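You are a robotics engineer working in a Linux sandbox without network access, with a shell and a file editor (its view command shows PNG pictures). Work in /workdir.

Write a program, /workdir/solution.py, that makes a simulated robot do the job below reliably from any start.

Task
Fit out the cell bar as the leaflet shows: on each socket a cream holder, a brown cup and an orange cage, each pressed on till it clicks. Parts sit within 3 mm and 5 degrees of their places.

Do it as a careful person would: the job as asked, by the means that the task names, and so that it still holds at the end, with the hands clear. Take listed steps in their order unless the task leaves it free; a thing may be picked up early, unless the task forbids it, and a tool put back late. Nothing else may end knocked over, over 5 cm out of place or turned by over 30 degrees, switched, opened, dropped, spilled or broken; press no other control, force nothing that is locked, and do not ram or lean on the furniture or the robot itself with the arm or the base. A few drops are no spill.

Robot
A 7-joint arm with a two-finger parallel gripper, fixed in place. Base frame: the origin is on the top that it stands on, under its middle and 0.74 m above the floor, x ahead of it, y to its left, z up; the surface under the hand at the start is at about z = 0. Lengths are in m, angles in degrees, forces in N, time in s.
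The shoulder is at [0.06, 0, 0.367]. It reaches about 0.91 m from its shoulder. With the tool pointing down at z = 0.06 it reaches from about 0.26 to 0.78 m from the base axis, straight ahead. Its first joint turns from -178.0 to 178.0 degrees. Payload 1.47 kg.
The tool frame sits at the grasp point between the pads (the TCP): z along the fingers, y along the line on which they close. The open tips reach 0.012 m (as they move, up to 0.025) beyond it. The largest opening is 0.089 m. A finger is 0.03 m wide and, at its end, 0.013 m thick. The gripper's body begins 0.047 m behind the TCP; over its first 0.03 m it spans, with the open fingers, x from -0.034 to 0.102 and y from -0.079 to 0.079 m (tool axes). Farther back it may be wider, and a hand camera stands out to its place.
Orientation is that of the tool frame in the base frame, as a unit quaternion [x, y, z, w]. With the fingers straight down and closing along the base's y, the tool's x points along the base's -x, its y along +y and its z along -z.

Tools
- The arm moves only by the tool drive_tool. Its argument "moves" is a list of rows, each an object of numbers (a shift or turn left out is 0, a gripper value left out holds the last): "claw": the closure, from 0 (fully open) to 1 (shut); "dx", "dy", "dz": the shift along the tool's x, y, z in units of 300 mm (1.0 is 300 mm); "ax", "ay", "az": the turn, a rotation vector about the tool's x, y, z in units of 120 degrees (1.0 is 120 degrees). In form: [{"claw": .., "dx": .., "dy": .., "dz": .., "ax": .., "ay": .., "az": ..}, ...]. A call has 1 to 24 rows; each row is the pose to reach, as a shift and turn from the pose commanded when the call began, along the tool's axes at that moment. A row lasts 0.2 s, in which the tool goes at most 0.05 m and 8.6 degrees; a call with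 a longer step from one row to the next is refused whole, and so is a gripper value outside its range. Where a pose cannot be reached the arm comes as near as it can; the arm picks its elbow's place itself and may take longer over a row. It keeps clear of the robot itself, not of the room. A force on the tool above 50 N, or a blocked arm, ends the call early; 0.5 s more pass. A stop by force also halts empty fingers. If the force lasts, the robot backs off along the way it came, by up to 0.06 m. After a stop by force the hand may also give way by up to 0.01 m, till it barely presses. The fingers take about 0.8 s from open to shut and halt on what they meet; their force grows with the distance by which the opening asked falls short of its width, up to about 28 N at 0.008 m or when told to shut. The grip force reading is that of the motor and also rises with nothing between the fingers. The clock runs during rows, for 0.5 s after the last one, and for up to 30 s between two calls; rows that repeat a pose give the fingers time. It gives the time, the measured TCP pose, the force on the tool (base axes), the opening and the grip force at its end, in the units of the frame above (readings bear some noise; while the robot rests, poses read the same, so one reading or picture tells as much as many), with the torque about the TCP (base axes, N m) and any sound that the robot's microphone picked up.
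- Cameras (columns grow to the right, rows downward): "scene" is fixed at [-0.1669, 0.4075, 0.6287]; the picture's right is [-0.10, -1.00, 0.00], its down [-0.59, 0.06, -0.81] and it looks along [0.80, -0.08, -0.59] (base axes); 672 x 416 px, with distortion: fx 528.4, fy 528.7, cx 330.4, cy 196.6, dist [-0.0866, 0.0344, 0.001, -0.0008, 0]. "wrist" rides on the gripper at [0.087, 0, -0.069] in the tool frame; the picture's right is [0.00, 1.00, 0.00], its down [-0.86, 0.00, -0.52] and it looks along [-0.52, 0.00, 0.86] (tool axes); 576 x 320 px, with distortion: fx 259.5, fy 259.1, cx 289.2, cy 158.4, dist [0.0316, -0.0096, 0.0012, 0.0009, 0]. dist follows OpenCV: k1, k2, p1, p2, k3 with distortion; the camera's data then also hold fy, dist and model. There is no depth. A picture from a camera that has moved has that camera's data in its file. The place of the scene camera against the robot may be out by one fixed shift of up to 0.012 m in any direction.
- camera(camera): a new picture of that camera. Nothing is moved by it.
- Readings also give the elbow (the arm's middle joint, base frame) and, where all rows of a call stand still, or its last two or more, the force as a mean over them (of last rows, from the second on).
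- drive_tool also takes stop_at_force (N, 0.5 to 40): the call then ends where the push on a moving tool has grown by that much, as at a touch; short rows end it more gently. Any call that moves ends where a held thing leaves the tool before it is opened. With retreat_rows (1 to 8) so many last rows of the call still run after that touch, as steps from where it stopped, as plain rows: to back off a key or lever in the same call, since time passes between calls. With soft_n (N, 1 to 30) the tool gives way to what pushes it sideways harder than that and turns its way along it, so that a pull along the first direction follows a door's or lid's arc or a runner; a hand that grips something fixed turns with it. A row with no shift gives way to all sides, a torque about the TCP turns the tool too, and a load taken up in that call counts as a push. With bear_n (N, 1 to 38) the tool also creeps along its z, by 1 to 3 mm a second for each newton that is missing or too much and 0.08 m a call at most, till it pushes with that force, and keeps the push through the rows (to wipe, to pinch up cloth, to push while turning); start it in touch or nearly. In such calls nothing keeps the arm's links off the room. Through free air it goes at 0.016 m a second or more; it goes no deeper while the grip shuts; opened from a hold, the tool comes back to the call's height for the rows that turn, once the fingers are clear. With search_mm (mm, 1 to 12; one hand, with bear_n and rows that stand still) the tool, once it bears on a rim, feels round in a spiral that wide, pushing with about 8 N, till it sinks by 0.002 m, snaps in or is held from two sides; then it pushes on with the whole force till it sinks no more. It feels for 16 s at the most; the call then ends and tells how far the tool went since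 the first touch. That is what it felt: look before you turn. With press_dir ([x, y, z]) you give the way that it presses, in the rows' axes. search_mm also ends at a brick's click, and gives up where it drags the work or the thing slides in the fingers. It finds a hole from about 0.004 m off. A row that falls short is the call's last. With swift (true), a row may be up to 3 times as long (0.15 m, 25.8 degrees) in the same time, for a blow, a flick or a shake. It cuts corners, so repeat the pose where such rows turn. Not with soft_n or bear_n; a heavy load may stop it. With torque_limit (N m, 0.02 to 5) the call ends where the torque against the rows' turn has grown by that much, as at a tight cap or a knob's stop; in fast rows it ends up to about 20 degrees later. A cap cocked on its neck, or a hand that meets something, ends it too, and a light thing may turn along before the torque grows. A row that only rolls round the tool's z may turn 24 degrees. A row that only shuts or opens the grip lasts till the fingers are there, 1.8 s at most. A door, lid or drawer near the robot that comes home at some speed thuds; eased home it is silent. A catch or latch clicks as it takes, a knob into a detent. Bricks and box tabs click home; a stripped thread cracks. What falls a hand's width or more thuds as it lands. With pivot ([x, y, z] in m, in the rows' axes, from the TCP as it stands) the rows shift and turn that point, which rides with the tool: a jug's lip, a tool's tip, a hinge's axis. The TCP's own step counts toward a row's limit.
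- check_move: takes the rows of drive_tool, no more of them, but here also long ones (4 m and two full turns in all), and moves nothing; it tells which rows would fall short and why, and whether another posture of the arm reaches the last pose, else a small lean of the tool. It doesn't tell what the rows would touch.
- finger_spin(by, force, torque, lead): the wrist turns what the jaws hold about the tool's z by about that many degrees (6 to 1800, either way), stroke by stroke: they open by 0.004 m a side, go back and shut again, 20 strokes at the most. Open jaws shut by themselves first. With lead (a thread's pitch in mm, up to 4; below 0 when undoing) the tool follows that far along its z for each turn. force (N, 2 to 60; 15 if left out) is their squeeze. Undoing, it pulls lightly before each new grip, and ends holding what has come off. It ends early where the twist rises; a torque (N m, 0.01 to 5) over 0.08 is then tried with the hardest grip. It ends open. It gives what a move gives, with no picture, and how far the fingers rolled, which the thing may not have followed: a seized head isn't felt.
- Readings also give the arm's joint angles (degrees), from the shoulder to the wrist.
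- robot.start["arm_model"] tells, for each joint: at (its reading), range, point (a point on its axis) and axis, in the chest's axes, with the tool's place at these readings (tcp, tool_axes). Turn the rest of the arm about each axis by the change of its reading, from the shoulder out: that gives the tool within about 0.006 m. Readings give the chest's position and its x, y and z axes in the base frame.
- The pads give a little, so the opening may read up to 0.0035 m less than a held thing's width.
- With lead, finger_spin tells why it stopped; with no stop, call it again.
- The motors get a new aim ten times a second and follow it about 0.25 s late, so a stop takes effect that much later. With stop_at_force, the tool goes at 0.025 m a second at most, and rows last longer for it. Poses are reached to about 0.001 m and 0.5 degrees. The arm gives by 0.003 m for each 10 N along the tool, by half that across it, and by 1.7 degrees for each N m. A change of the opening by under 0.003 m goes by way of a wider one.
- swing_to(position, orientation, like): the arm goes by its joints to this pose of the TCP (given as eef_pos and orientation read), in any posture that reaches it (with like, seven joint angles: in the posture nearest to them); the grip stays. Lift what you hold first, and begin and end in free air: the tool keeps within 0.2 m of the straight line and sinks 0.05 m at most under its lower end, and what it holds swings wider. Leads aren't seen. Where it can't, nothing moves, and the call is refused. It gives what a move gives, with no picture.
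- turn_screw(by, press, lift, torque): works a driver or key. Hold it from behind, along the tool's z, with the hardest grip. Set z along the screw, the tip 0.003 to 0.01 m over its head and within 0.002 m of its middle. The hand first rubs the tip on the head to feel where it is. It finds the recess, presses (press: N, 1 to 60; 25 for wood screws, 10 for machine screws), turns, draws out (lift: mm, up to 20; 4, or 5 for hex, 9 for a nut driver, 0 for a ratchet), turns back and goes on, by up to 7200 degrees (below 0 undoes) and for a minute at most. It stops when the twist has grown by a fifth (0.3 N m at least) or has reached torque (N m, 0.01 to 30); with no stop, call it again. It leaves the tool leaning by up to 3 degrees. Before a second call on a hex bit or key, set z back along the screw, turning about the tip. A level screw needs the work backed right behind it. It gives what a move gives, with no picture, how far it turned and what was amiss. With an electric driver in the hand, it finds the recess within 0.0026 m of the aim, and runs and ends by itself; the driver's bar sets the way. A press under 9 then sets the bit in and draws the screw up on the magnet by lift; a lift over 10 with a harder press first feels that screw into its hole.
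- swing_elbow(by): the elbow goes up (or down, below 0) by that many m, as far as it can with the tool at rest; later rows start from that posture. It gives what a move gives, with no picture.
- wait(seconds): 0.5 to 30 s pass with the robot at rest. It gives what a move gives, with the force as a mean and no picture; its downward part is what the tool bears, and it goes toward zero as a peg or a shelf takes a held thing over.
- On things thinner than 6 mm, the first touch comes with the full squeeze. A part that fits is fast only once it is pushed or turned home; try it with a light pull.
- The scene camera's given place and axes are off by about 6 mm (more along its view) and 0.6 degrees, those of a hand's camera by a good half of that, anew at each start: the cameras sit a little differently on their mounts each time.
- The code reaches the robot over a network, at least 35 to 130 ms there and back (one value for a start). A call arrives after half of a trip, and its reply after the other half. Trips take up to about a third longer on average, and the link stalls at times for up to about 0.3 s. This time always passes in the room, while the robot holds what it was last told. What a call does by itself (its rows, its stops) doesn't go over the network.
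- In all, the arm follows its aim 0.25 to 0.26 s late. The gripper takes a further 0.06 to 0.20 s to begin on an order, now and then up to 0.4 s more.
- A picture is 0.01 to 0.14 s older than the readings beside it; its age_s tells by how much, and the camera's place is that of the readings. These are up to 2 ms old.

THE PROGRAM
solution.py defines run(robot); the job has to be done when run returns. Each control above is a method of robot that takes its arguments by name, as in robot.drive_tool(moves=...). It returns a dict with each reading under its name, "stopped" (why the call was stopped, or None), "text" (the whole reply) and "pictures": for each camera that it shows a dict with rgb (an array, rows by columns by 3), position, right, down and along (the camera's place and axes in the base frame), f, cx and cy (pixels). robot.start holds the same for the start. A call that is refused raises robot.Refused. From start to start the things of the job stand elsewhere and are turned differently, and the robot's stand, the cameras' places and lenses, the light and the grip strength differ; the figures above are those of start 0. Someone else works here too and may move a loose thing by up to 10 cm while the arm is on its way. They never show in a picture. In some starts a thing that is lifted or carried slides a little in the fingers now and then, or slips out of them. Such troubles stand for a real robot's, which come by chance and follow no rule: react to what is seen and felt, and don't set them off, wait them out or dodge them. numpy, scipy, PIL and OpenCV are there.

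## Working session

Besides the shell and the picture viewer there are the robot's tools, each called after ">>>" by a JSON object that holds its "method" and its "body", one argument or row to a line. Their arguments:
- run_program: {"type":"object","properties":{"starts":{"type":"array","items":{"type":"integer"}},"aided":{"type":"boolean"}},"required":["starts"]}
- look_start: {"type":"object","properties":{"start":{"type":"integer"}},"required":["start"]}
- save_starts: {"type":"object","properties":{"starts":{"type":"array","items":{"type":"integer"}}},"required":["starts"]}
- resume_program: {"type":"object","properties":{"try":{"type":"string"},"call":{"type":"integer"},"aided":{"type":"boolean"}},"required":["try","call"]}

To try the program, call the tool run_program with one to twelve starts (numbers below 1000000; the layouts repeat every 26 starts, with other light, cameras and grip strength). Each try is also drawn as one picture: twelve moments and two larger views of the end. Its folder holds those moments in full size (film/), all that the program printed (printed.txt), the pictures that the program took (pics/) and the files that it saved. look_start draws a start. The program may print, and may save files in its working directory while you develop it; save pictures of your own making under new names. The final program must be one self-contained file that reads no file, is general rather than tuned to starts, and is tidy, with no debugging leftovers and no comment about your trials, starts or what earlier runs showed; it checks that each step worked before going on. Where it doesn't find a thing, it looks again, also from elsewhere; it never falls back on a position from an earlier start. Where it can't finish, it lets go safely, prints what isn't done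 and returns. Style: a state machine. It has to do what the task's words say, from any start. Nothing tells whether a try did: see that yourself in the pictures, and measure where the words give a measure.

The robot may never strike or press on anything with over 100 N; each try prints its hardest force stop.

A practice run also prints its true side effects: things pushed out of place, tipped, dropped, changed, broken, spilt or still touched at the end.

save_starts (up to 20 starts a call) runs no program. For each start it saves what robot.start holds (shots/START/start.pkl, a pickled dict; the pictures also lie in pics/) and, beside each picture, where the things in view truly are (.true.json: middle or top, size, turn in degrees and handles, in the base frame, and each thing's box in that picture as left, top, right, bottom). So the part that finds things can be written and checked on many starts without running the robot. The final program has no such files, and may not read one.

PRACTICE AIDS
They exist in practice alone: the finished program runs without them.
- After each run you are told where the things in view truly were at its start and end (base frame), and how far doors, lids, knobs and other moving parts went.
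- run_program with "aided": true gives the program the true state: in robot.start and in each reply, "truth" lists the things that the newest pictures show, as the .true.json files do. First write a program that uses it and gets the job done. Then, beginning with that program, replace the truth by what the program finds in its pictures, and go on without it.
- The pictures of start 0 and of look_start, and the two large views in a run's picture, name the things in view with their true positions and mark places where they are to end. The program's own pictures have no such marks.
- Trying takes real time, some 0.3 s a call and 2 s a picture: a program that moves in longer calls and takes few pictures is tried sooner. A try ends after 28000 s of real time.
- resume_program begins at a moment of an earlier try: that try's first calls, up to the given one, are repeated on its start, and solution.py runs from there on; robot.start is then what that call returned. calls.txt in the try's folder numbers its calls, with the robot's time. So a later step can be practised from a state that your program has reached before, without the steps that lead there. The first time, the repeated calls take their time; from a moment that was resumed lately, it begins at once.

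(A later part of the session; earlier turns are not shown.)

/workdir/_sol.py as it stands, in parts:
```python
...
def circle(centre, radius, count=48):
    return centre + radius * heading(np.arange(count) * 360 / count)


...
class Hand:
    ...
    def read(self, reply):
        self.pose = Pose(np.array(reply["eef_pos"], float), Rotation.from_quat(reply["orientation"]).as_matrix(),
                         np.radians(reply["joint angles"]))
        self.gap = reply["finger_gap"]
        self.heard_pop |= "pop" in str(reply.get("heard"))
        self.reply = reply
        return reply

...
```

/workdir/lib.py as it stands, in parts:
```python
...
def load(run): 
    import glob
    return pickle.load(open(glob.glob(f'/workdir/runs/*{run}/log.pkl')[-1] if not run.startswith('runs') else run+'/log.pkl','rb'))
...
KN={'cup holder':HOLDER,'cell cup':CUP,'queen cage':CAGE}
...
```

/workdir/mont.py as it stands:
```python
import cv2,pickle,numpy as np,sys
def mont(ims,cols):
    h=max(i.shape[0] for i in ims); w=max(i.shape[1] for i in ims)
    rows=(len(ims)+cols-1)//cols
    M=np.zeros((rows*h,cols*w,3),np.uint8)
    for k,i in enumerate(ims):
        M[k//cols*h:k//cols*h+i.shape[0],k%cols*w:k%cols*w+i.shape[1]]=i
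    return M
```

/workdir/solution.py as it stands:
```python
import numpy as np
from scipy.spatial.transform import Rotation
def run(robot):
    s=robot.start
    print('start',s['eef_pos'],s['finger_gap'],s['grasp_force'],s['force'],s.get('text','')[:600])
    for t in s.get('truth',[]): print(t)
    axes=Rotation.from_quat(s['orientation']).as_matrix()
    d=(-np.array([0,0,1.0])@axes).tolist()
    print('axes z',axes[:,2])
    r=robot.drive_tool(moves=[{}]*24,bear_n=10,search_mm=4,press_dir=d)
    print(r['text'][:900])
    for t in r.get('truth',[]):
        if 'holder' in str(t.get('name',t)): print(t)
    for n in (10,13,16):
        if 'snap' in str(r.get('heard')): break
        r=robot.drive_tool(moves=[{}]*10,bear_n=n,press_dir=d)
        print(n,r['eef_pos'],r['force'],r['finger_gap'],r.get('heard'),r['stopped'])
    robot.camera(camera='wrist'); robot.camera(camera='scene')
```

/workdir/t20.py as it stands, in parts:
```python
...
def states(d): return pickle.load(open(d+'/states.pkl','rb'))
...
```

```bash
cd /workdir && cp final_v1.py solution.py && head -12 runs/039_start93/printed.txt | cut -c1-300; cat runs/038_start93/pics/025_wrist.json | tr -d ' \n' | cut -c1-700; echo; cat lib.py; cat t20.py | head -60; cat exp/rec.py
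```

```text
start [0.2919, 0.0252, 0.0811] 0.0186 28.1 [-0.3, 0.3, 1.2] t: 72.2
eef_pos: [0.2919, 0.0252, 0.0811]
orientation: [0.992, 0.088, -0.088, 0.007]
force: [-0.3, 0.3, 1.2]
wrist_torque: [0.02, 0.04, 0.01]
finger_gap: 0.0186
grasp_force: 28.1
joint angles: [6.7, 1.3, -0.3, 167.5, -1.7, 21.2, -2.2]
elbow: [0.1197, 0.0075, 0.6581]
joints allow a turn about the tool's z of: [170.0, -170.0]
chest position: [-0.0, 0.0001, 0.3669]
chest axes: [[1.0, 0.0, 0.0], [0.0, 1.0, 0.0], [0.0, 0.0, 1.0]]
{"position":[0.4919,0.1831,0.1691],"right":[0.6467,0.7627,-0.0021],"down":[0.5763,-0.4867,0.6565],"along":[0.4997,-0.4258,-0.7544],"f":259.5,"cx":289.2,"cy":158.4,"fy":259.1,"dist":[0.0316,-0.0096,0.0012,0.0009,0],"model":"radial","age_s":0.018}

import glob
def build(upto='99'):
    return ''.join(open(f).read() for f in sorted(glob.glob('/workdir/src/*.py')) if f.split('/')[-1][:2]<=upto)
open('/workdir/_sol.py','w').write(build())
from _sol import *
import pickle,json,time,sys,os
from mont import mont
np.set_printoptions(precision=4, suppress=True, linewidth=170)
def load(run): 
    import glob
    return pickle.load(open(glob.glob(f'/workdir/runs/*{run}/log.pkl')[-1] if not run.startswith('runs') else run+'/log.pkl','rb'))
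def pics(log,cam='wrist'):
    return [(i,r['pictures'][cam]) for i,(n,k,r) in enumerate(log) if n=='camera' and cam in r['pictures']]
KN={'cup holder':HOLDER,'cell cup':CUP,'queen cage':CAGE}
class Fake:
    Refused=Exception
    def __init__(s,start): s.start=start
def views_of(log,mount=None):
    h=Hand(Fake(log[0][2]),World()); out=[]
    if mount is not None: h.mount=mount
    for i,(n,k,r) in enumerate(log):
        if 'eef_pos' in r: h.read(r)
        if n=='camera' and 'wrist' in r['pictures']:
            v=h.view(dict(r['pictures']['wrist'],fingers=h.fingers())); v.idx=i; v.pose=h.pose; v.gap=h.gap; v.truth=r.get('truth'); out.append(v)
    return out
def truth_parts(s):
    T=[t for c in ('scene','wrist') for t in json.load(open(f'/workdir/shots/{s%26}/pics/000_{c}.true.json'))['things'] if t['name'] in KN]
    return [Part(KN[n],np.array([*c[:2],KN[n].height/2])) for n,c in {(t['name'],tuple(t['centre'])) for t in T}]
SURV={7:'007_start7',21:'007_start21',**{s:f'008_start{s}' for s in (16,19,20,24,3)}}
from lib import *
def states(d): return pickle.load(open(d+'/states.pkl','rb'))
def world_of(st):
    w=World(); w.bar=Frame(*st[3]); w.leaflet=st[4] and Frame(*st[4]); w.leaflet_doubt=.008; w.fitted=list(st[5])
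    w.parts=[Part(KINDS[k],c,a,d,s) for k,c,a,d,s,_ in st[6]]
    return w
def view_at(log,i,mount,bar,leaflet=None):
    h=Hand(Fake(log[0][2]),World()); h.mount=mount; h.world.leaflet=leaflet
    j=i
    while 'eef_pos' not in log[j][2]: j-=1
    h.read(log[j][2]); v=h.view(dict(log[i][2]['pictures']['wrist'],fingers=h.fingers()),bar); v.idx=i; return v
def sets(d,name):
    log=load(d); S=states(d)
    for st,nx in zip(S,S[1:]):
        if st[1]==name:
            w=world_of(st); yield st,w,[view_at(log,i,st[2],w.bar,w.leaflet) for i in range(st[0],nx[0]) if log[i][0]=='camera']
if __name__=='__main__':
  ims=[]
  for d in sorted(glob.glob('runs/017*'))+['runs/016_start11']:
    for st,w,V in sets(d,'inspect'):
        print(d,st[0],w.fitted,[[round(float(shows_on_socket(V,w,i,k)),2) for i in range(5)] for k in KINDS])
        if min(w.fitted)==2:
            v=V[0]; c=v.project(w.socket(2)+.05*UP)
            im=cv2.getRectSubPix(v.rgb,(300,50),tuple(map(float,c))); t=cv2.getRectSubPix(np.dstack([v.red*200,128+v.blue*200,v.tints[CUP]*255]).astype(np.float32),(300,50),tuple(map(float,c)))
            ims.append(cv2.resize(np.clip(np.hstack([im*1.5,t]),0,255).astype(np.uint8),None,fx=3,fy=3,interpolation=cv2.INTER_NEAREST))
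  cv2.imwrite('v/a.png',np.vstack(ims)[...,::-1])


import pickle as _pickle, time as _time, io as _io, contextlib as _ctx, re as _re, copy as _copy
_CAP = globals().get('_CAP', (900, 1500))
class _Recorder:
    def __init__(self, robot):
        self._r = robot; self.t0 = _time.time(); self.start = robot.start; self.Refused = robot.Refused; self.log = [('start', {}, robot.start)]; self.states = []
    def __getattr__(self, name):
        f = getattr(self._r, name)
        def call(**kw):
            if len(self.log) > _CAP[0] or _time.time() - self.t0 > _CAP[1]:
                raise SystemExit('DEV CAP')
            try:
                rep = f(**kw)
            except self.Refused as e:
                self.log.append((name, kw, {'refused': str(e)})); raise
            self.log.append((name, kw, rep)); return rep
        return call
def _desc(p):
    return '%s(%.3f,%.3f,%.3f %s%s)' % (p.kind.name, *p.centre, 'up' if p.upright else 'ly%.0f' % bearing(p.axis) if p.lying else 'down', '?' if p.doubtful else '')
def _wrap(name):
    f = getattr(Job, name)
    def g(self):
        w = self.world; before = list(w.parts); n = len(_rec.log)
        _rec.states.append((n, name, self.hand.mount.copy(), w.bar and (w.bar.origin, w.bar.angle), w.leaflet and (w.leaflet.origin, w.leaflet.angle), list(w.fitted),
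                            [(KINDS.index(p.kind), p.centre.copy(), p.axis.copy(), p.doubtful, p.studied, bool(self.errand and p is self.errand.part)) for p in w.parts]))
        print('#%d %s' % (n, name), end=' ')
        load = self.hand.load
        out = f(self)
        if name == 'choose' and out is State.APPROACH:
            e = self.errand; print('\n ', _desc(e.part), '->', e.index, 'tilt %.0f/%.0f x %.3f cost %.1f' % (np.degrees(np.arcsin(e.pose.axes[2, 0])), e.tilt, e.load.centre[0], e.cost), end=' ')
        if name == 'press':
            print('miss', (1000 * (self.hand.pose.carries(load).centre - UP * load.kind.height / 2 - at_height(self.place, load.kind.seat))).round(1), end=' ')
        if name == 'survey':
            print(self.hand.mount.round(4), w.bar, [sum(p.kind is k for p in w.parts) for k in KINDS], [_desc(p) for p in w.parts if p.doubtful], end=' ')
        elif name not in ('take', 'put_down'):
            print(*['+' + _desc(p) for p in w.parts if p not in before], *['-' + _desc(p) for p in before if p not in w.parts], end=' ')
        return out
    setattr(Job, name, g)
for _s in State:
    if _s is not State.DONE: _wrap(_s.name.lower())
_run = run
def run(robot):
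    global _rec
    _rec = rec = _Recorder(robot); t = _time.time(); c = _time.process_time(); out = _io.StringIO()
    try:
        with _ctx.redirect_stdout(out):
            _run(rec)
    finally:
        _pickle.dump(rec.log, open('log.pkl', 'wb')); _pickle.dump(rec.states, open('states.pkl', 'wb')); open('dbg.txt', 'w').write(out.getvalue())
        print('\n'.join(m[:130] for m in _re.findall(r'(?:[A-Z_]{4,}: |!!|Not done|All five).*', out.getvalue())[:22]))
        print('real %.0f s cpu %.0f s' % (_time.time() - t, _time.process_time() - c))
```

```bash
cd /workdir && python - <<'E'
import glob,re,pickle,numpy as np
np.set_printoptions(precision=1,suppress=True,linewidth=170)
allm=[]
for d in sorted(glob.glob('runs/03[5-7]*')):
    try: t=open(d+'/dbg.txt').read()
    except: continue
    S=pickle.load(open(d+'/states.pkl','rb'))
    o,a=S[-1][3]
    rows=re.findall(r'(holder|cup|cage)\([^)]*\) -> (\d) tilt (-?\d+)/-?\d+ x (-?[\d.]+)[^\n]*?miss \[\s*(-?[\d.]+)\s+(-?[\d.]+)\s+(-?[\d.]+)\s*\]',t)
    m=np.array([[float(x) for x in r[4:]] for r in rows])
    if not len(m): continue
    err=(o[:2]-np.round((o[:2]-[0.04,0.025])/0.05)*0.05-[0.04,0.025])*1000
    print(d[5:],'bar err',err,'ang %.2f'%a,'mean miss',m.mean(0),'max |xy| %.1f'%np.hypot(m[:,0],m[:,1]).max(), 'tilted',sum(r[2]!='0' and r[2]!='-0' for r in rows))
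    allm+= [(r[0],int(r[2]),float(r[3]),*map(float,r[4:])) for r in rows]
for k in ('holder','cup','cage'):
    m=np.array([r[3:] for r in allm if r[0]==k]); h=np.hypot(m[:,0],m[:,1])
    print(k,len(m),'mean',m.mean(0),'sd',m.std(0),'pct',np.percentile(h,[50,90,99,100]))
E
```

```text
035_start17 bar err [ 0.4 -0.4] ang 0.01 mean miss [-0.   0.3 -0.1] max |xy| 1.6 tilted 6
035_start2 bar err [-0.2  1. ] ang 0.05 mean miss [ 0.1 -0.9 -0. ] max |xy| 1.5 tilted 9
035_start9 bar err [-0.4  0.1] ang -0.03 mean miss [ 0.4 -0.2 -0.1] max |xy| 0.9 tilted 1
036_start1 bar err [0.3 0. ] ang 0.03 mean miss [-0.  -0.  -0.1] max |xy| 0.9 tilted 1
036_start12 bar err [ 0.6 -0.5] ang -0.02 mean miss [ 0.4  0.6 -0. ] max |xy| 0.9 tilted 0
036_start15 bar err [ 0.5 -0.3] ang -0.06 mean miss [ 0.   0.3 -0.2] max |xy| 0.9 tilted 6
036_start21 bar err [-0.2 -1. ] ang 0.03 mean miss [ 0.6  0.6 -0.1] max |xy| 1.2 tilted 1
036_start4 bar err [0.7 0.2] ang -0.01 mean miss [-0.  -0.1 -0.3] max |xy| 1.7 tilted 1
036_start5 bar err [-0.6 -0.7] ang -0.07 mean miss [ 0.5  0.4 -0.2] max |xy| 1.9 tilted 5
036_start8 bar err [-0.4  0.5] ang 179.98 mean miss [ 0.1 -0.1 -0.3] max |xy| 1.7 tilted 0
037_start74 bar err [0.3 0.3] ang -0.04 mean miss [ 0.3 -0.  -0.2] max |xy| 0.9 tilted 0
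037_start75 bar err [ 0.7 -0.1] ang 0.04 mean miss [-0.1  0.  -0.3] max |xy| 1.6 tilted 3
037_start76 bar err [0.1 0.5] ang 179.94 mean miss [-0.2 -0.4 -0. ] max |xy| 0.9 tilted 2
037_start77 bar err [-0.1  0.7] ang 0.06 mean miss [ 0.1 -0.5 -0.2] max |xy| 1.2 tilted 2
037_start78 bar err [-1.1 -0.1] ang 0.04 mean miss [ 1.   0.2 -0.1] max |xy| 1.5 tilted 0
037_start79 bar err [ 0.2 -0.6] ang 0.01 mean miss [ 0.4  0.3 -0.1] max |xy| 0.9 tilted 3
037_start80 bar err [-1.2 -0. ] ang 0.02 mean miss [ 0.4  0.  -0.1] max |xy| 1.3 tilted 9
037_start81 bar err [-14.4 -14.8] ang 90.01 mean miss [-0.5 -0.4 -0.1] max |xy| 1.6 tilted 3
037_start82 bar err [-0.2  0.2] ang 0.07 mean miss [ 0.3 -0.1 -0.3] max |xy| 1.1 tilted 1
037_start83 bar err [-0.4 -0.3] ang 0.04 mean miss [ 0.4  0.1 -0.2] max |xy| 1.7 tilted 6
037_start84 bar err [ 0.7 -0.8] ang 0.06 mean miss [-0.2  0.5 -0.2] max |xy| 1.1 tilted 1
037_start85 bar err [-0.2 -0.7] ang 0.11 mean miss [ 0.1  0.3 -0.1] max |xy| 1.7 tilted 4
holder 103 mean [ 0.1  0.1 -0.2] sd [0.4 0.5 0.4] pct [0.6 1.  1.3 1.5]
cup 105 mean [ 0.5 -0.1 -0.2] sd [0.5 0.5 0.2] pct [0.8 1.4 1.7 1.9]
cage 102 mean [-0.1  0.  -0. ] sd [0.6 0.4 0.3] pct [0.6 1.1 1.6 1.6]
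```

```bash
cd /workdir && cat src/*.py exp/rec.py > solution.py
```

```text
(no output)
```

>>> {"method": "run_program", "body": {
  "starts": [93],
  "aided": true
}}

```text
start 93: the program ran to its end; ended at 480 s after 251 calls; force stops 0; side effects: none; picture: runs/040_start93/film.png
truly, at the start (base frame, m): cup holder middle [0.416, -0.106, 0.008], turned 111.0 degrees; cell cup middle [0.437, 0.128, 0.008], turned -47.0 degrees; queen cage middle [0.498, 0.124, 0.034], turned 163.0 degrees; cup holder middle [0.291, 0.121, 0.008], turned 39.0 degrees; cell cup middle [0.383, 0.105, 0.008], turned 100.0 degrees; queen cage middle [0.362, -0.097, 0.034], turned -180.0 degrees; cup holder middle [0.239, 0.117, 0.008], turned 101.0 degrees; cell cup middle [0.255, -0.067, 0.008], turned -155.0 degrees; queen cage middle [0.309, 0.167, 0.034], turned -85.0 degrees; cup holder middle [0.552, 0.167, 0.008], turned 119.0 degrees; cell cup middle [0.306, 0.079, 0.008], turned -83.0 degrees; queen cage middle [0.207, -0.113, 0.034], turned 61.0 degrees; cup holder middle [0.576, 0.112, 0.008], turned -36.0 degrees; cell cup middle [0.205, 0.171, 0.008], turned -16.0 degrees; queen cage middle [0.169, -0.01, 0.034], turned -107.0 degrees
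truly, at the end (base frame, m): queen cage middle [0.29, 0.025, 0.065], turned -69.0 degrees; queen cage middle [0.39, 0.025, 0.065], turned -161.0 degrees; queen cage middle [0.34, 0.025, 0.065], turned -115.0 degrees; queen cage middle [0.44, 0.025, 0.065], turned 101.0 degrees; queen cage middle [0.49, 0.025, 0.065], turned -98.0 degrees; cell bar leaflet middle [0.384, -0.312, 0.133], turned 168.0 degrees
All five holders, cups and cages are on.
real 436 s cpu 53 s
```

```bash
cd /workdir && cp final_v1.py solution.py && cut -c1-260 runs/040_start93/dbg.txt | head -20; python - <<'E'
from lib import *
log=load('runs/040_start93')
for i in range(24,34):
    n,k,r=log[i]
    if 'eef_pos' in r:
        h=[t for t in r.get('truth',[]) if t['name']=='cup holder' and t['centre'][2]>0.02]
        print(i,n,{a:b for a,b in k.items() if a not in('moves','like','orientation')},r['eef_pos'],r['force'],r.get('heard'),r['stopped'],h and (h[0]['centre'],h[0]['tilt']), r.get('the tool went since the first touch'))
print([k for k in log[30][2].keys()])
E
```

```text
#1 find_bar  #2 survey [ 0.0015  0.0002 -0.0005  0.0012  0.0056  0.0027] Frame(origin=array([0.39090276, 0.02465654, 0.        ]), angle=np.float64(-0.0006732078423104076)) [5, 5, 5] [] #18 choose 
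  holder(0.577,0.112,0.008 up) -> 0 tilt -10/-10 x 0.004 cost 3.2  #18 approach  #21 take #26 carry  #27 press miss [-0.7  0.2  0.3]  #31 let_go  #33 choose 
  holder(0.553,0.166,0.008 up) -> 1 tilt 0/0 x 0.000 cost 0.0  #33 approach  #35 take #40 carry  #41 press miss [ 0.   0.3 -0.5]  #45 let_go  #47 choose 
  holder(0.418,-0.106,0.008 up) -> 2 tilt 0/0 x 0.000 cost 0.6  #47 approach  #49 take #53 carry  #54 press miss [ 0.3  0.6 -0.2]  #59 let_go  #61 choose 
  holder(0.292,0.121,0.008 up) -> 3 tilt 0/0 x 0.000 cost 1.3  #61 approach  #63 take #68 carry  #69 press miss [-0.4  0.5 -0.3]  #74 let_go  #76 choose 
  holder(0.241,0.116,0.008 up) -> 4 tilt -10/-10 x 0.004 cost 2.8  #76 approach  #78 take #82 carry  #83 press miss [-0.6  0.4 -0.3]  #88 let_go  #90 choose  #90 inspect  #95 choose 
  cup(0.385,0.104,0.007 up) -> 0 tilt -10/-10 x 0.004 cost 3.3  #95 approach  #98 take #103 carry  #104 press miss [ 0.5  0.3 -0.2]  #109 let_go  #111 choose 
  cup(0.438,0.127,0.007 up) -> 1 tilt 0/0 x 0.000 cost 0.0  #111 approach  #113 take #117 carry  #118 press miss [ 0.8  0.2 -0.3]  #123 let_go  #125 choose 
  cup(0.308,0.078,0.007 up) -> 2 tilt 0/0 x -0.005 cost 2.2  #125 approach  #127 take #132 carry  #133 press miss [-0.7 -0.8 -0.3]  #138 let_go  #140 choose 
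  cup(0.207,0.170,0.007 up) -> 3 tilt -10/-10 x 0.004 cost 2.8  #140 approach  #142 take #146 carry  #147 press miss [ 0.2  0.4 -0.3]  #151 let_go  #153 choose 
  cup(0.256,-0.067,0.007 up) -> 4 tilt -20/-20 x 0.010 cost 4.3  #153 approach  #155 take #159 carry  #160 press miss [-0.1  0.4 -0.5]  #164 let_go  #166 choose  #166 inspect  #171 choose 
  cage(0.499,0.124,0.034 up) -> 0 tilt -10/-10 x 0.006 cost 3.0  #171 approach  #174 take #178 carry  #179 press miss [-1.9  0.2 -0.1]  #187 let_go  #189 choose 
  cage(0.311,0.167,0.034 up) -> 1 tilt 0/0 x 0.000 cost 0.0  #189 approach  #191 take #195 carry  #196 press miss [-0.1  0.3  0. ]  #200 let_go  #202 choose 
  cage(0.363,-0.098,0.034 up) -> 2 tilt 0/0 x 0.000 cost 0.0  #202 approach  #204 take #209 carry  #210 press miss [-0.   0.2  0.1]  #214 let_go  #216 choose 
  cage(0.208,-0.114,0.034 up) -> 3 tilt -20/-20 x 0.013 cost 4.0  #216 approach  #218 take #223 carry  #224 press miss [-0.3  0.1 -0. ]  #229 let_go  #231 choose 
  cage(0.170,-0.010,0.034 up) -> 4 tilt -30/-30 x 0.016 cost 7.8  #231 approach  #233 take #238 carry  #239 press miss [0.3 0.1 0.1]  #244 let_go  #246 choose  #246 inspect  #251 choose  #251 park  All five holders, cups and cages are on.
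24 drive_tool {} [0.576, 0.1123, 0.0307] [0.0, 0.1, 0.3] None None [] None
25 drive_tool {} [0.5648, 0.1218, 0.1152] [0.2, 0.3, 0.5] None None ([0.565, 0.122, 0.093], 0) None
26 swing_to {'position': [0.29173322305308236, 0.0248041455531863, 0.11470188237346382]} [0.2911, 0.0246, 0.1147] [0.1, -0.3, 0.3] None None ([0.291, 0.025, 0.092], 0) None
27 drive_tool {'stop_at_force': 6} [0.2917, 0.0247, 0.0859] [0.7, -0.6, 0.2] None None ([0.292, 0.025, 0.063], 0) None
28 drive_tool {} [0.2919, 0.0252, 0.0816] [0.2, -0.3, 0.0] None None ([0.292, 0.025, 0.059], 0) None
29 drive_tool {'bear_n': 10, 'press_dir': [0.17020169212799158, -0.0009128242803251342, 0.985408824168224], 'search_mm': 4} [0.291, 0.0251, 0.0673] [0.2, -0.1, 0.3] snap stopped in row 19: it sank and bears again, or is held from two sides; the commanded pose is now the measured one ([0.291, 0.025, 0.045], 7) [-0.0014, 0.0002, -0.0059]
30 drive_tool {'bear_n': 10, 'press_dir': [0.17412780981240228, -0.0007345391517373755, 0.9847227865253096]} [0.291, 0.025, 0.067] [-3.1, -0.6, 10.6] None None ([0.291, 0.025, 0.045], 7) None
31 drive_tool {} [0.2909, 0.025, 0.067] [-0.3, -0.5, 0.2] None None ([0.291, 0.025, 0.045], 6) None
32 drive_tool {} [0.2912, 0.025, 0.112] [-0.3, 0.9, 0.1] None None ([0.291, 0.025, 0.045], 6) None
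33 swing_to {'position': [0.5528555664454275, 0.16628267640302596, 0.11249854543531129]} [0.553, 0.1666, 0.112] [-0.7, -0.9, 0.9] None None ([0.291, 0.025, 0.045], 6) None
['stopped', 'text', 't', 'eef_pos', 'orientation', 'force', 'mean force', 'wrist_torque', 'finger_gap', 'grasp_force', 'joint angles', 'elbow', "joints allow a turn about the tool's z of", 'chest position', 'chest axes', 'truth', 'pictures']
```

```bash
cd /workdir && cat > t60.py <<'E'
from lib import *
for d in sorted(sum((glob.glob('runs/'+a+'*') for a in sys.argv[1:]),[])):
    try: log=load(d)
    except Exception: continue
    hist={}
    for i,(n,k,r) in enumerate(log):
        for t in r.get('truth') or []:
            if t['name'] in KN:
                K=KN[t['name']]; c=t['centre']
                if abs(c[2]-K.seat-K.height/2)<0.0026:
                    key=(K.name,round(c[0]/.025)*25,round(c[1]/.025)*25)
                    h=hist.setdefault(key,[])
                    v=(t['tilt'],c[2])
                    if not h or h[-1][1:3]!=v: h.append((i,*v))
    if hist: print(d)
    for k,h in hist.items():
        if max(x[1] for x in h)>=2: print('  ',k,h)
E
python t60.py 040; echo; python t60.py 0 | head -80
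```

```text
runs/040_start93
   ('holder', 300, 25) [(29, 7, 0.045), (31, 6, 0.045), (107, 0, 0.044), (181, 1, 0.044)]
   ('holder', 500, 25) [(86, 1, 0.045), (87, 1, 0.044), (163, 2, 0.044), (164, 1, 0.044)]
   ('cup', 500, 25) [(162, 1, 0.054), (163, 2, 0.054), (164, 1, 0.054)]
Traceback (most recent call last):
  File "/workdir/t60.py", line 6, in <module>
    for i,(n,k,r) in enumerate(log):
          ^^^^^^^
ValueError: too many values to unpack (expected 3)
```

```bash
cd /workdir && sed -i 's/    for i,(n,k,r) in enumerate(log):/    if not isinstance(log,list) or not all(isinstance(e,tuple) and len(e)==3 and isinstance(e[2],dict) for e in log): continue\n    for i,(n,k,r) in enumerate(log):/' t60.py && python t60.py 0 2>&1 | cut -c1-250 | head -80
```

```text
runs/019_start14
   ('holder', 450, 125) [(98, 2, 0.044), (226, 0, 0.044)]
   ('holder', 550, 125) [(125, 4, 0.044)]
runs/019_start19
   ('holder', 125, 500) [(45, 4, 0.045), (148, 0, 0.044)]
   ('holder', 150, 550) [(59, 2, 0.044), (162, 0, 0.044)]
runs/019_start22
   ('holder', 350, -75) [(31, 7, 0.045), (114, 0, 0.044)]
   ('holder', 450, -75) [(58, 2, 0.045), (199, 1, 0.044)]
   ('cup', 475, -100) [(213, 5, 0.054)]
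   ('cup', 475, -75) [(218, 4, 0.054)]
runs/022_start15
   ('holder', 300, 25) [(59, 0, 0.044), (253, 2, 0.044), (254, 1, 0.044)]
   ('holder', 450, 25) [(99, 2, 0.044), (220, 1, 0.044)]
   ('holder', 500, 25) [(162, 5, 0.045), (234, 1, 0.044)]
   ('cup', 300, 25) [(181, 0, 0.054), (253, 2, 0.054), (254, 1, 0.054)]
   ('cup', 450, 25) [(220, 2, 0.054), (221, 1, 0.054)]
runs/022_start17
   ('holder', 300, -25) [(58, 2, 0.045), (158, 1, 0.044), (159, 0, 0.044)]
   ('holder', 350, -25) [(98, 2, 0.044), (99, 1, 0.044), (172, 0, 0.044)]
   ('cup', 500, -25) [(211, 2, 0.054), (212, 1, 0.054)]
runs/022_start23
   ('holder', 300, 25) [(31, 4, 0.045)]
runs/029_start0
   ('holder', 550, 275) [(105, 3, 0.044), (106, 2, 0.044), (184, 0, 0.044)]
runs/029_start1
   ('holder', 400, 275) [(34, 3, 0.044), (36, 2, 0.044), (195, 0, 0.044), (196, 1, 0.044), (197, 0, 0.044)]
runs/029_start10
   ('holder', 400, 75) [(74, 2, 0.044), (75, 1, 0.044), (180, 0, 0.044)]
   ('holder', 500, 75) [(105, 1, 0.044), (211, 0, 0.044), (216, 3, 0.044), (249, 0, 0.044)]
runs/029_start13
   ('holder', 350, 25) [(30, 2, 0.044), (31, 0, 0.044), (134, 1, 0.044), (135, 0, 0.044)]
   ('holder', 400, 25) [(44, 2, 0.044), (150, 0, 0.044)]
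   ('holder', 450, 25) [(60, 3, 0.044), (61, 0, 0.044), (187, 1, 0.044), (188, 0, 0.044)]
   ('holder', 500, 25) [(76, 5, 0.045), (309, 0, 0.044)]
runs/029_start14
   ('holder', 450, 125) [(71, 3, 0.045), (72, 1, 0.044), (184, 0, 0.044), (185, 1, 0.044), (186, 0, 0.044)]
   ('holder', 500, 125) [(86, 5, 0.044), (87, 4, 0.044), (201, 1, 0.044)]
   ('holder', 550, 125) [(100, 1, 0.044), (215, 0, 0.044), (220, 2, 0.044), (221, 1, 0.044), (339, 0, 0.044), (340, 1, 0.044), (341, 0, 0.044)]
runs/029_start18
runs/029_start2
   ('holder', 350, -25) [(74, 1, 0.044), (181, 0, 0.044), (182, 1, 0.044), (183, 0, 0.044), (322, 3, 0.044)]
   ('cup', 300, -25) [(144, 2, 0.054), (145, 1, 0.054)]
   ('cup', 350, -25) [(181, 0, 0.054), (322, 3, 0.054)]
runs/029_start3
runs/029_start4
   ('holder', 400, 275) [(87, 2, 0.044), (89, 1, 0.044), (230, 2, 0.044), (231, 1, 0.044), (307, 0, 0.044), (309, 1, 0.044)]
   ('holder', 500, 275) [(116, 2, 0.045), (117, 2, 0.044), (258, 0, 0.044), (259, 1, 0.044), (260, 0, 0.044)]
   ('holder', 550, 275) [(130, 2, 0.045), (273, 0, 0.044)]
   ('cup', 400, 275) [(215, 1, 0.055), (230, 2, 0.054), (231, 1, 0.054), (307, 0, 0.054), (309, 1, 0.054)]
   ('cup', 450, 275) [(246, 2, 0.054), (247, 1, 0.054)]
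runs/029_start5
   ('holder', 300, 75) [(33, 5, 0.045), (34, 4, 0.044), (35, 3, 0.044), (216, 0, 0.044), (217, 1, 0.044), (218, 0, 0.044)]
   ('holder', 500, 75) [(195, 2, 0.045), (196, 1, 0.044), (370, 0, 0.044), (371, 1, 0.044), (372, 0, 0.044)]
runs/029_start7
   ('holder', 300, 75) [(32, 5, 0.044), (33, 2, 0.044), (34, 1, 0.044), (195, 0, 0.044), (196, 1, 0.044), (197, 0, 0.044)]
   ('holder', 350, 75) [(70, 2, 0.044), (211, 0, 0.044)]
runs/029_start8
   ('holder', 300, 275) [(30, 0, 0.045), (31, 0, 0.044), (183, 1, 0.044), (184, 2, 0.044), (185, 1, 0.044)]
   ('holder', 350, 275) [(46, 2, 0.045), (224, 1, 0.044)]
   ('holder', 400, 275) [(82, 0, 0.045), (83, 0, 0.044), (238, 1, 0.044), (239, 0, 0.044), (389, 2, 0.044)]
   ('cup', 300, 275) [(183, 2, 0.054), (185, 1, 0.054)]
runs/040_start93
   ('holder', 300, 25) [(29, 7, 0.045), (31, 6, 0.045), (107, 0, 0.044), (181, 1, 0.044)]
   ('holder', 500, 25) [(86, 1, 0.045), (87, 1, 0.044), (163, 2, 0.044), (164, 1, 0.044)]
   ('cup', 500, 25) [(162, 1, 0.054), (163, 2, 0.054), (164, 1, 0.054)]
```

```bash
cd /workdir && python - <<'E'
import cv2,numpy as np,glob,json
rows=[]
for s in (89,91,92,93):
    d=f'runs/038_start{s}'
    calls=[l.split() for l in open(d+'/calls.txt')]
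    cams=[int(c[0]) for c in calls if c[3]=='camera'][1:]
    P=sorted(glob.glob(d+'/pics/*_wrist.png'))[1:]
    assert len(P)==len(cams),(len(P),len(cams))
    w=[int(c[0]) for c in calls if c[3]=='wait'][-1]
    k=max(i for i,c in enumerate(cams) if c<w)
    def cam(p):
        j=json.load(open(p[:-4]+'.json')); return j
    def proj(j,x):
        R=np.array([j['right'],j['down'],j['along']]); l=R@(x-np.array(j['position'])); return (int(j['cx']+j['f']*l[0]/l[2]),int(j['cy']+j['f']*l[1]/l[2]))
    j=cam(P[k]); R=np.array([j['right'],j['down'],j['along']])
    ray=np.array([0,(130-j['cy'])/j['f'],1])@R; x=np.array(j['position'])+ray*(0.008-j['position'][2])/ray[2]
    ims=[]
    for i in (k,k+1,k+2):
        im=cv2.imread(P[i]); cv2.circle(im,proj(cam(P[i]),x),22 if i==k else 12,(255,0,255),1); cv2.putText(im,f'{s} call {cams[i]}',(5,20),0,.6,(0,255,255),1); ims.append(im)
    print(s,w,x.round(3))
    rows.append(np.hstack(ims))
cv2.imwrite('v/a.png',np.vstack(rows))
E
```

```text
89 120 [ 0.487 -0.197  0.008]
91 42 [0.427 0.103 0.008]
92 41 [0.47  0.246 0.008]
93 237 [0.443 0.128 0.008]
```

View /workdir/v/a.png

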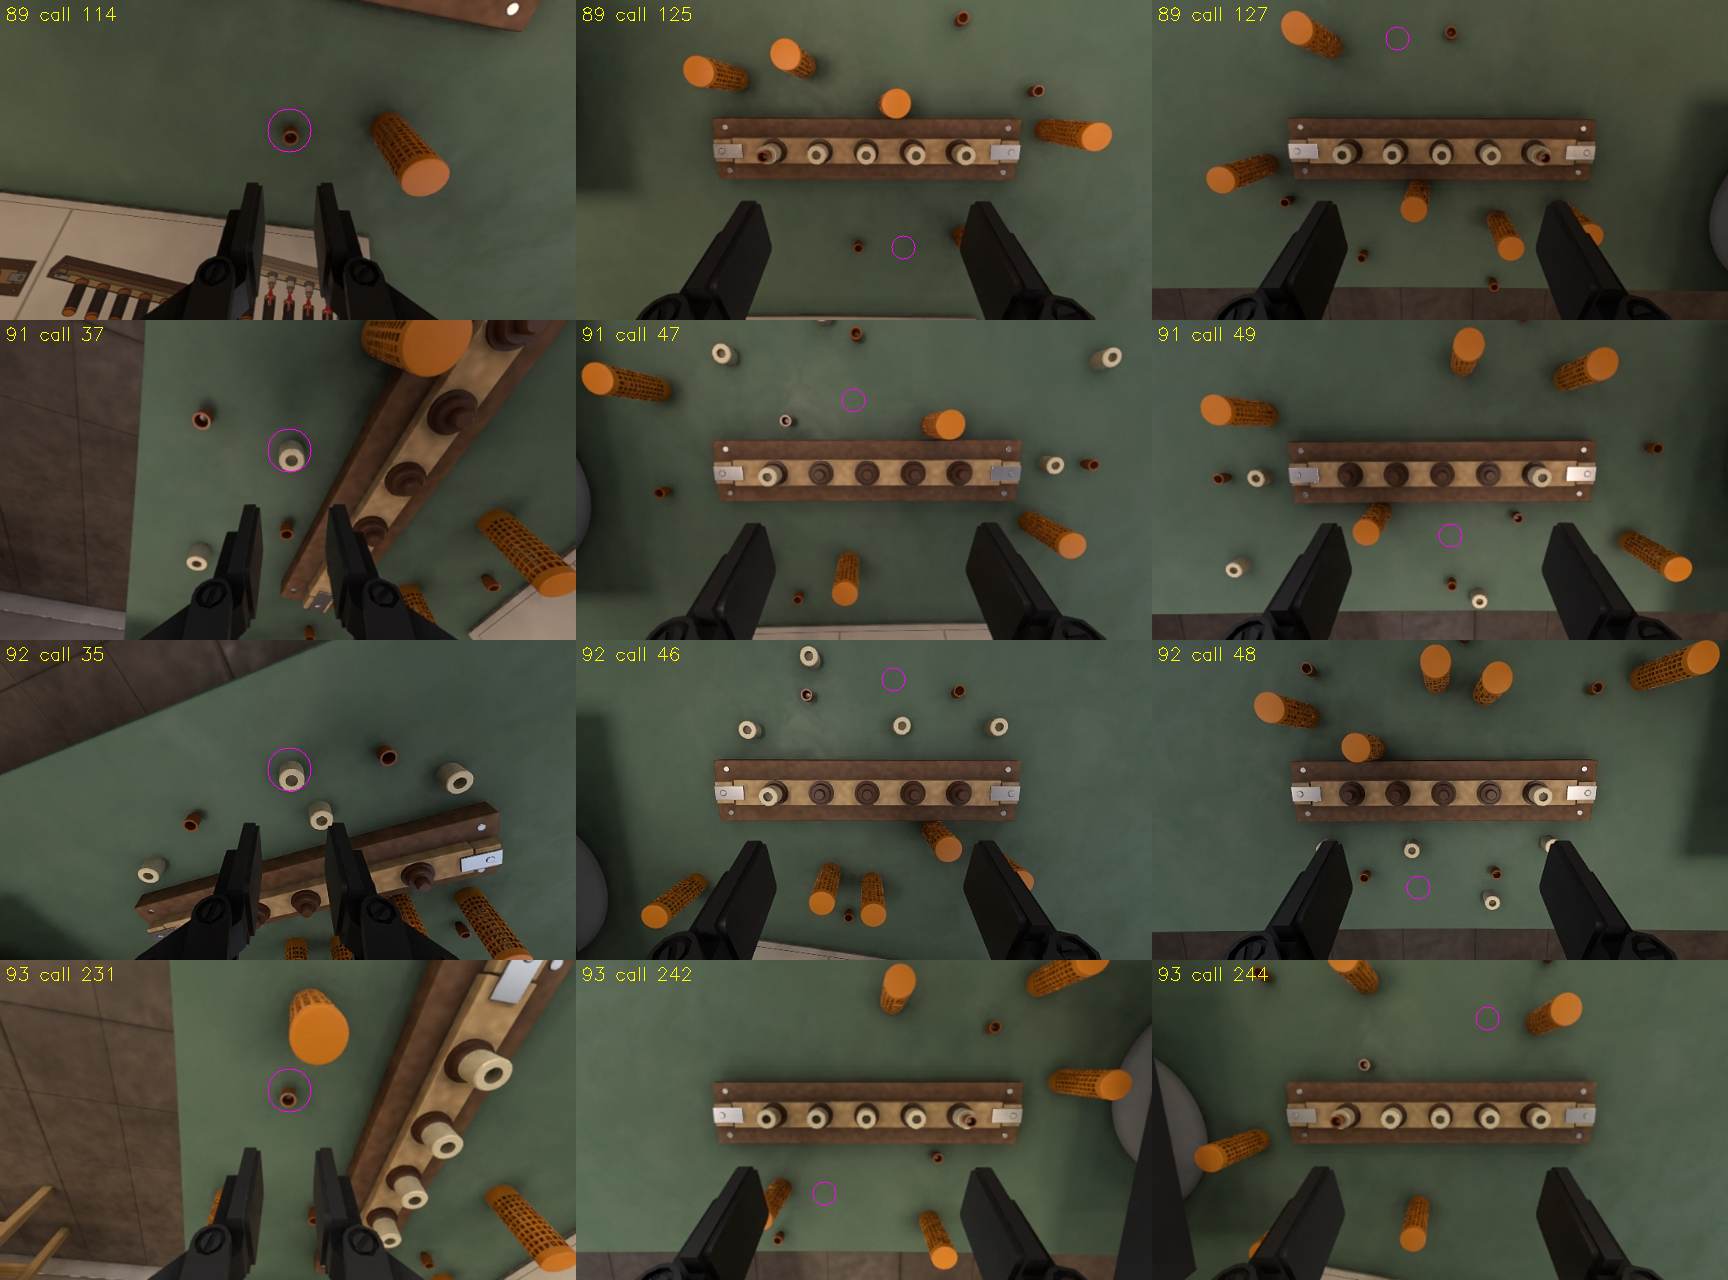

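View /workdir/runs/038_start94/film.png

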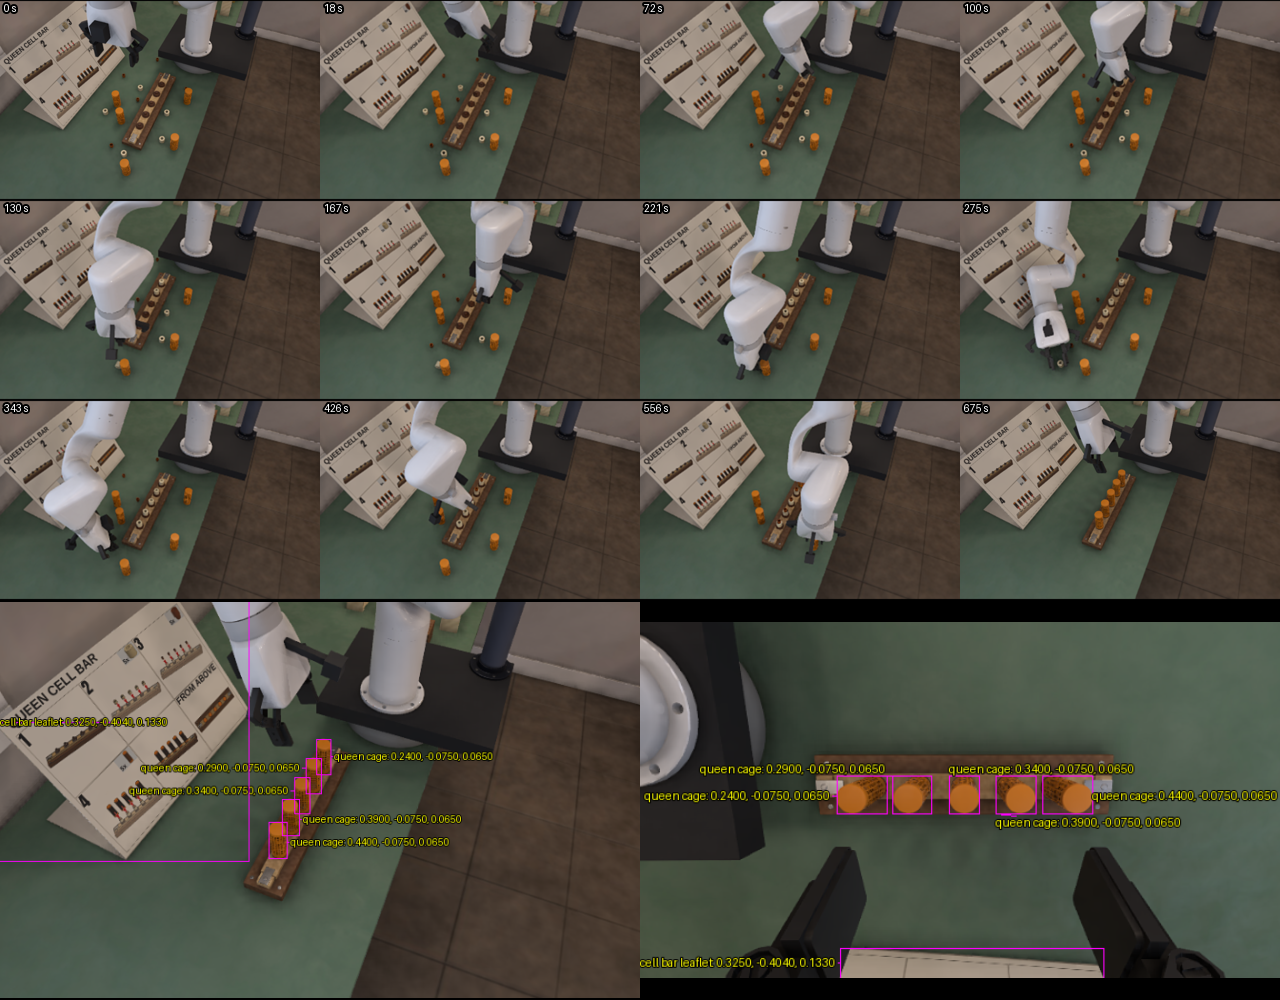

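```bash
cd /workdir && python - <<'E'
import cv2,numpy as np,glob,json
d='runs/038_start94'
calls=[l.split() for l in open(d+'/calls.txt')]
cams=[int(c[0]) for c in calls if c[3]=='camera'][1:]
P=sorted(glob.glob(d+'/pics/*_wrist.png'))[1:]
w=[int(c[0]) for c in calls if c[3]=='wait'][-1]
k=max(i for i,c in enumerate(cams) if c<w)
print(w,calls[w-1],cams[k:k+30])
ims=[]
for i in (k,k+1,k+2,k+3,k+4,k+5):
    im=cv2.imread(P[i]); cv2.putText(im,f'call {cams[i]}',(5,20),0,.6,(0,255,255),1); ims.append(im)
cv2.imwrite('v/b.png',np.vstack([np.hstack(ims[:3]),np.hstack(ims[3:])]))
E
```

```text
55 ['55', '128.2', 's', 'wait'] [50, 60, 62, 64, 66, 68, 70, 73, 88, 103, 119, 121, 123, 125, 128, 145, 147, 149, 151, 154, 169, 171, 174, 189, 204, 218, 234, 250, 265, 267]
```

View /workdir/v/b.png

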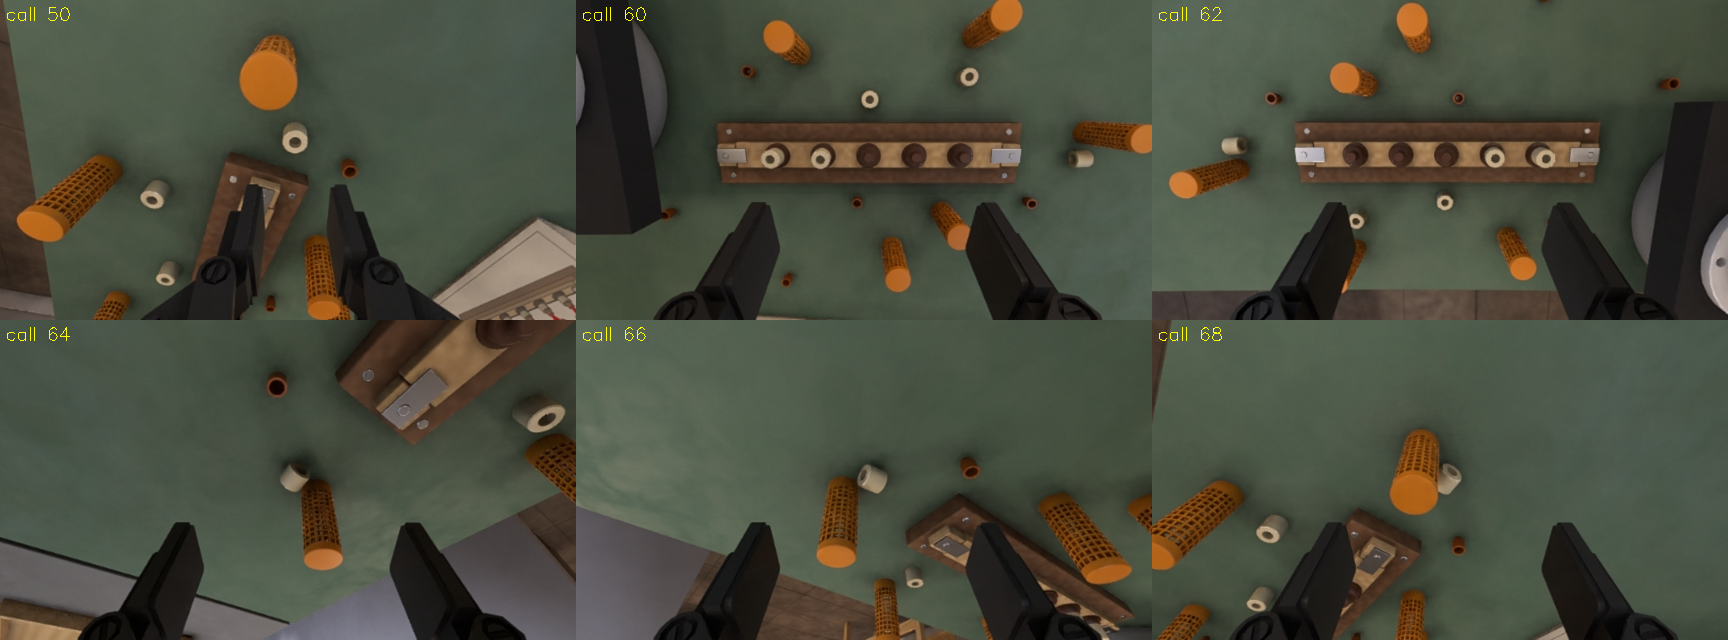

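```bash
cd /workdir && cat > solution.py <<'E'
import numpy as np
from scipy.spatial.transform import Rotation
def run(robot):
    s=robot.start
    axes=Rotation.from_quat(s['orientation']).as_matrix()
    d=(-np.array([0,0,1.0])@axes).tolist()
    def show(tag,r):
        h=[(t['centre'],t['tilt']) for t in r.get('truth',[]) if t['name']=='cup holder' and t['centre'][2]>0.02]
        print(tag,r['eef_pos'],r['force'],r['finger_gap'],r.get('heard'),h)
        return r
    r=show('search',robot.drive_tool(moves=[{}]*24,bear_n=10,search_mm=4,press_dir=d))
    r=show('open',robot.drive_tool(moves=[{'claw':1-0.024/0.089}]))
    r=show('shut',robot.drive_tool(moves=[{'claw':1.0}]))
    r=show('bear',robot.drive_tool(moves=[{}]*24,bear_n=10,press_dir=d))
    r=show('open',robot.drive_tool(moves=[{'claw':1-0.032/0.089}]))
    r=show('up',robot.drive_tool(moves=[dict(zip(('dx','dy','dz'),(-np.array(d)*k*0.02/0.3).tolist())) for k in (1,2,3)]))
E
```

```text
(no output)
```

>>> {"method": "resume_program", "body": {
  "try": "038_start93",
  "call": 29,
  "aided": true
}}

```text
start 93: the program ran to its end; ended at 89 s after 6 calls; force stops 0; side effects: none; picture: runs/041_start93/film.png
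truly, at the start (base frame, m): cup holder middle [0.416, -0.106, 0.008], turned 111.0 degrees; cell cup middle [0.437, 0.128, 0.008], turned -47.0 degrees; queen cage middle [0.498, 0.124, 0.034], turned 163.0 degrees; cup holder middle [0.291, 0.121, 0.008], turned 39.0 degrees; cell cup middle [0.383, 0.105, 0.008], turned 100.0 degrees; queen cage middle [0.362, -0.097, 0.034], turned -180.0 degrees; cup holder middle [0.239, 0.117, 0.008], turned 101.0 degrees; cell cup middle [0.255, -0.067, 0.008], turned -155.0 degrees; queen cage middle [0.309, 0.167, 0.034], turned -85.0 degrees; cup holder middle [0.552, 0.167, 0.008], turned 119.0 degrees; cell cup middle [0.306, 0.079, 0.008], turned -83.0 degrees; queen cage middle [0.207, -0.113, 0.034], turned 61.0 degrees; cup holder middle [0.576, 0.112, 0.008], turned -36.0 degrees; cell cup middle [0.205, 0.171, 0.008], turned -16.0 degrees; queen cage middle [0.169, -0.01, 0.034], turned -107.0 degrees
truly, at the end (base frame, m): cell cup middle [0.437, 0.128, 0.008], turned -47.0 degrees; queen cage middle [0.498, 0.124, 0.034], turned 163.0 degrees; cup holder middle [0.291, 0.121, 0.008], turned 39.0 degrees; cell cup middle [0.383, 0.105, 0.008], turned 100.0 degrees; queen cage middle [0.362, -0.097, 0.034], turned -180.0 degrees; cup holder middle [0.239, 0.117, 0.008], turned 101.0 degrees; cell cup middle [0.255, -0.067, 0.008], turned -155.0 degrees; queen cage middle [0.309, 0.167, 0.034], turned -85.0 degrees; cup holder middle [0.552, 0.167, 0.008], turned 119.0 degrees; cell cup middle [0.306, 0.079, 0.008], turned -83.0 degrees; queen cage middle [0.207, -0.113, 0.034], turned 61.0 degrees; cup holder middle [0.292, 0.025, 0.046], turned -163.0 degrees; cell cup middle [0.205, 0.171, 0.008],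 turned -16.0 degrees; queen cage middle [0.169, -0.01, 0.034], turned -107.0 degrees; cell bar leaflet middle [0.384, -0.312, 0.133], turned 168.0 degrees
search [0.2923, 0.0259, 0.0686] [0.3, -1.7, 0.5] 0.0186 None [([0.292, 0.025, 0.046], 17)]
open [0.2923, 0.0259, 0.0685] [-0.4, 0.4, 0.6] 0.0238 None [([0.292, 0.025, 0.046], 17)]
shut [0.2923, 0.0259, 0.0685] [-0.5, 0.3, 0.2] 0.0188 None [([0.292, 0.025, 0.046], 17)]
bear [0.2924, 0.0259, 0.0682] [-2.5, -0.4, 10.5] 0.0188 None [([0.292, 0.025, 0.046], 17)]
open [0.2923, 0.0259, 0.0681] [0.0, -0.6, 0.3] 0.0324 None [([0.292, 0.025, 0.046], 16)]
up [0.291, 0.0262, 0.1249] [1.5, -0.2, 0.3] 0.0324 None [([0.292, 0.025, 0.046], 16)]
```

```bash
cd /workdir
cat src/*.py exp/rec.py > solution.py
```

```text
(no output)
```

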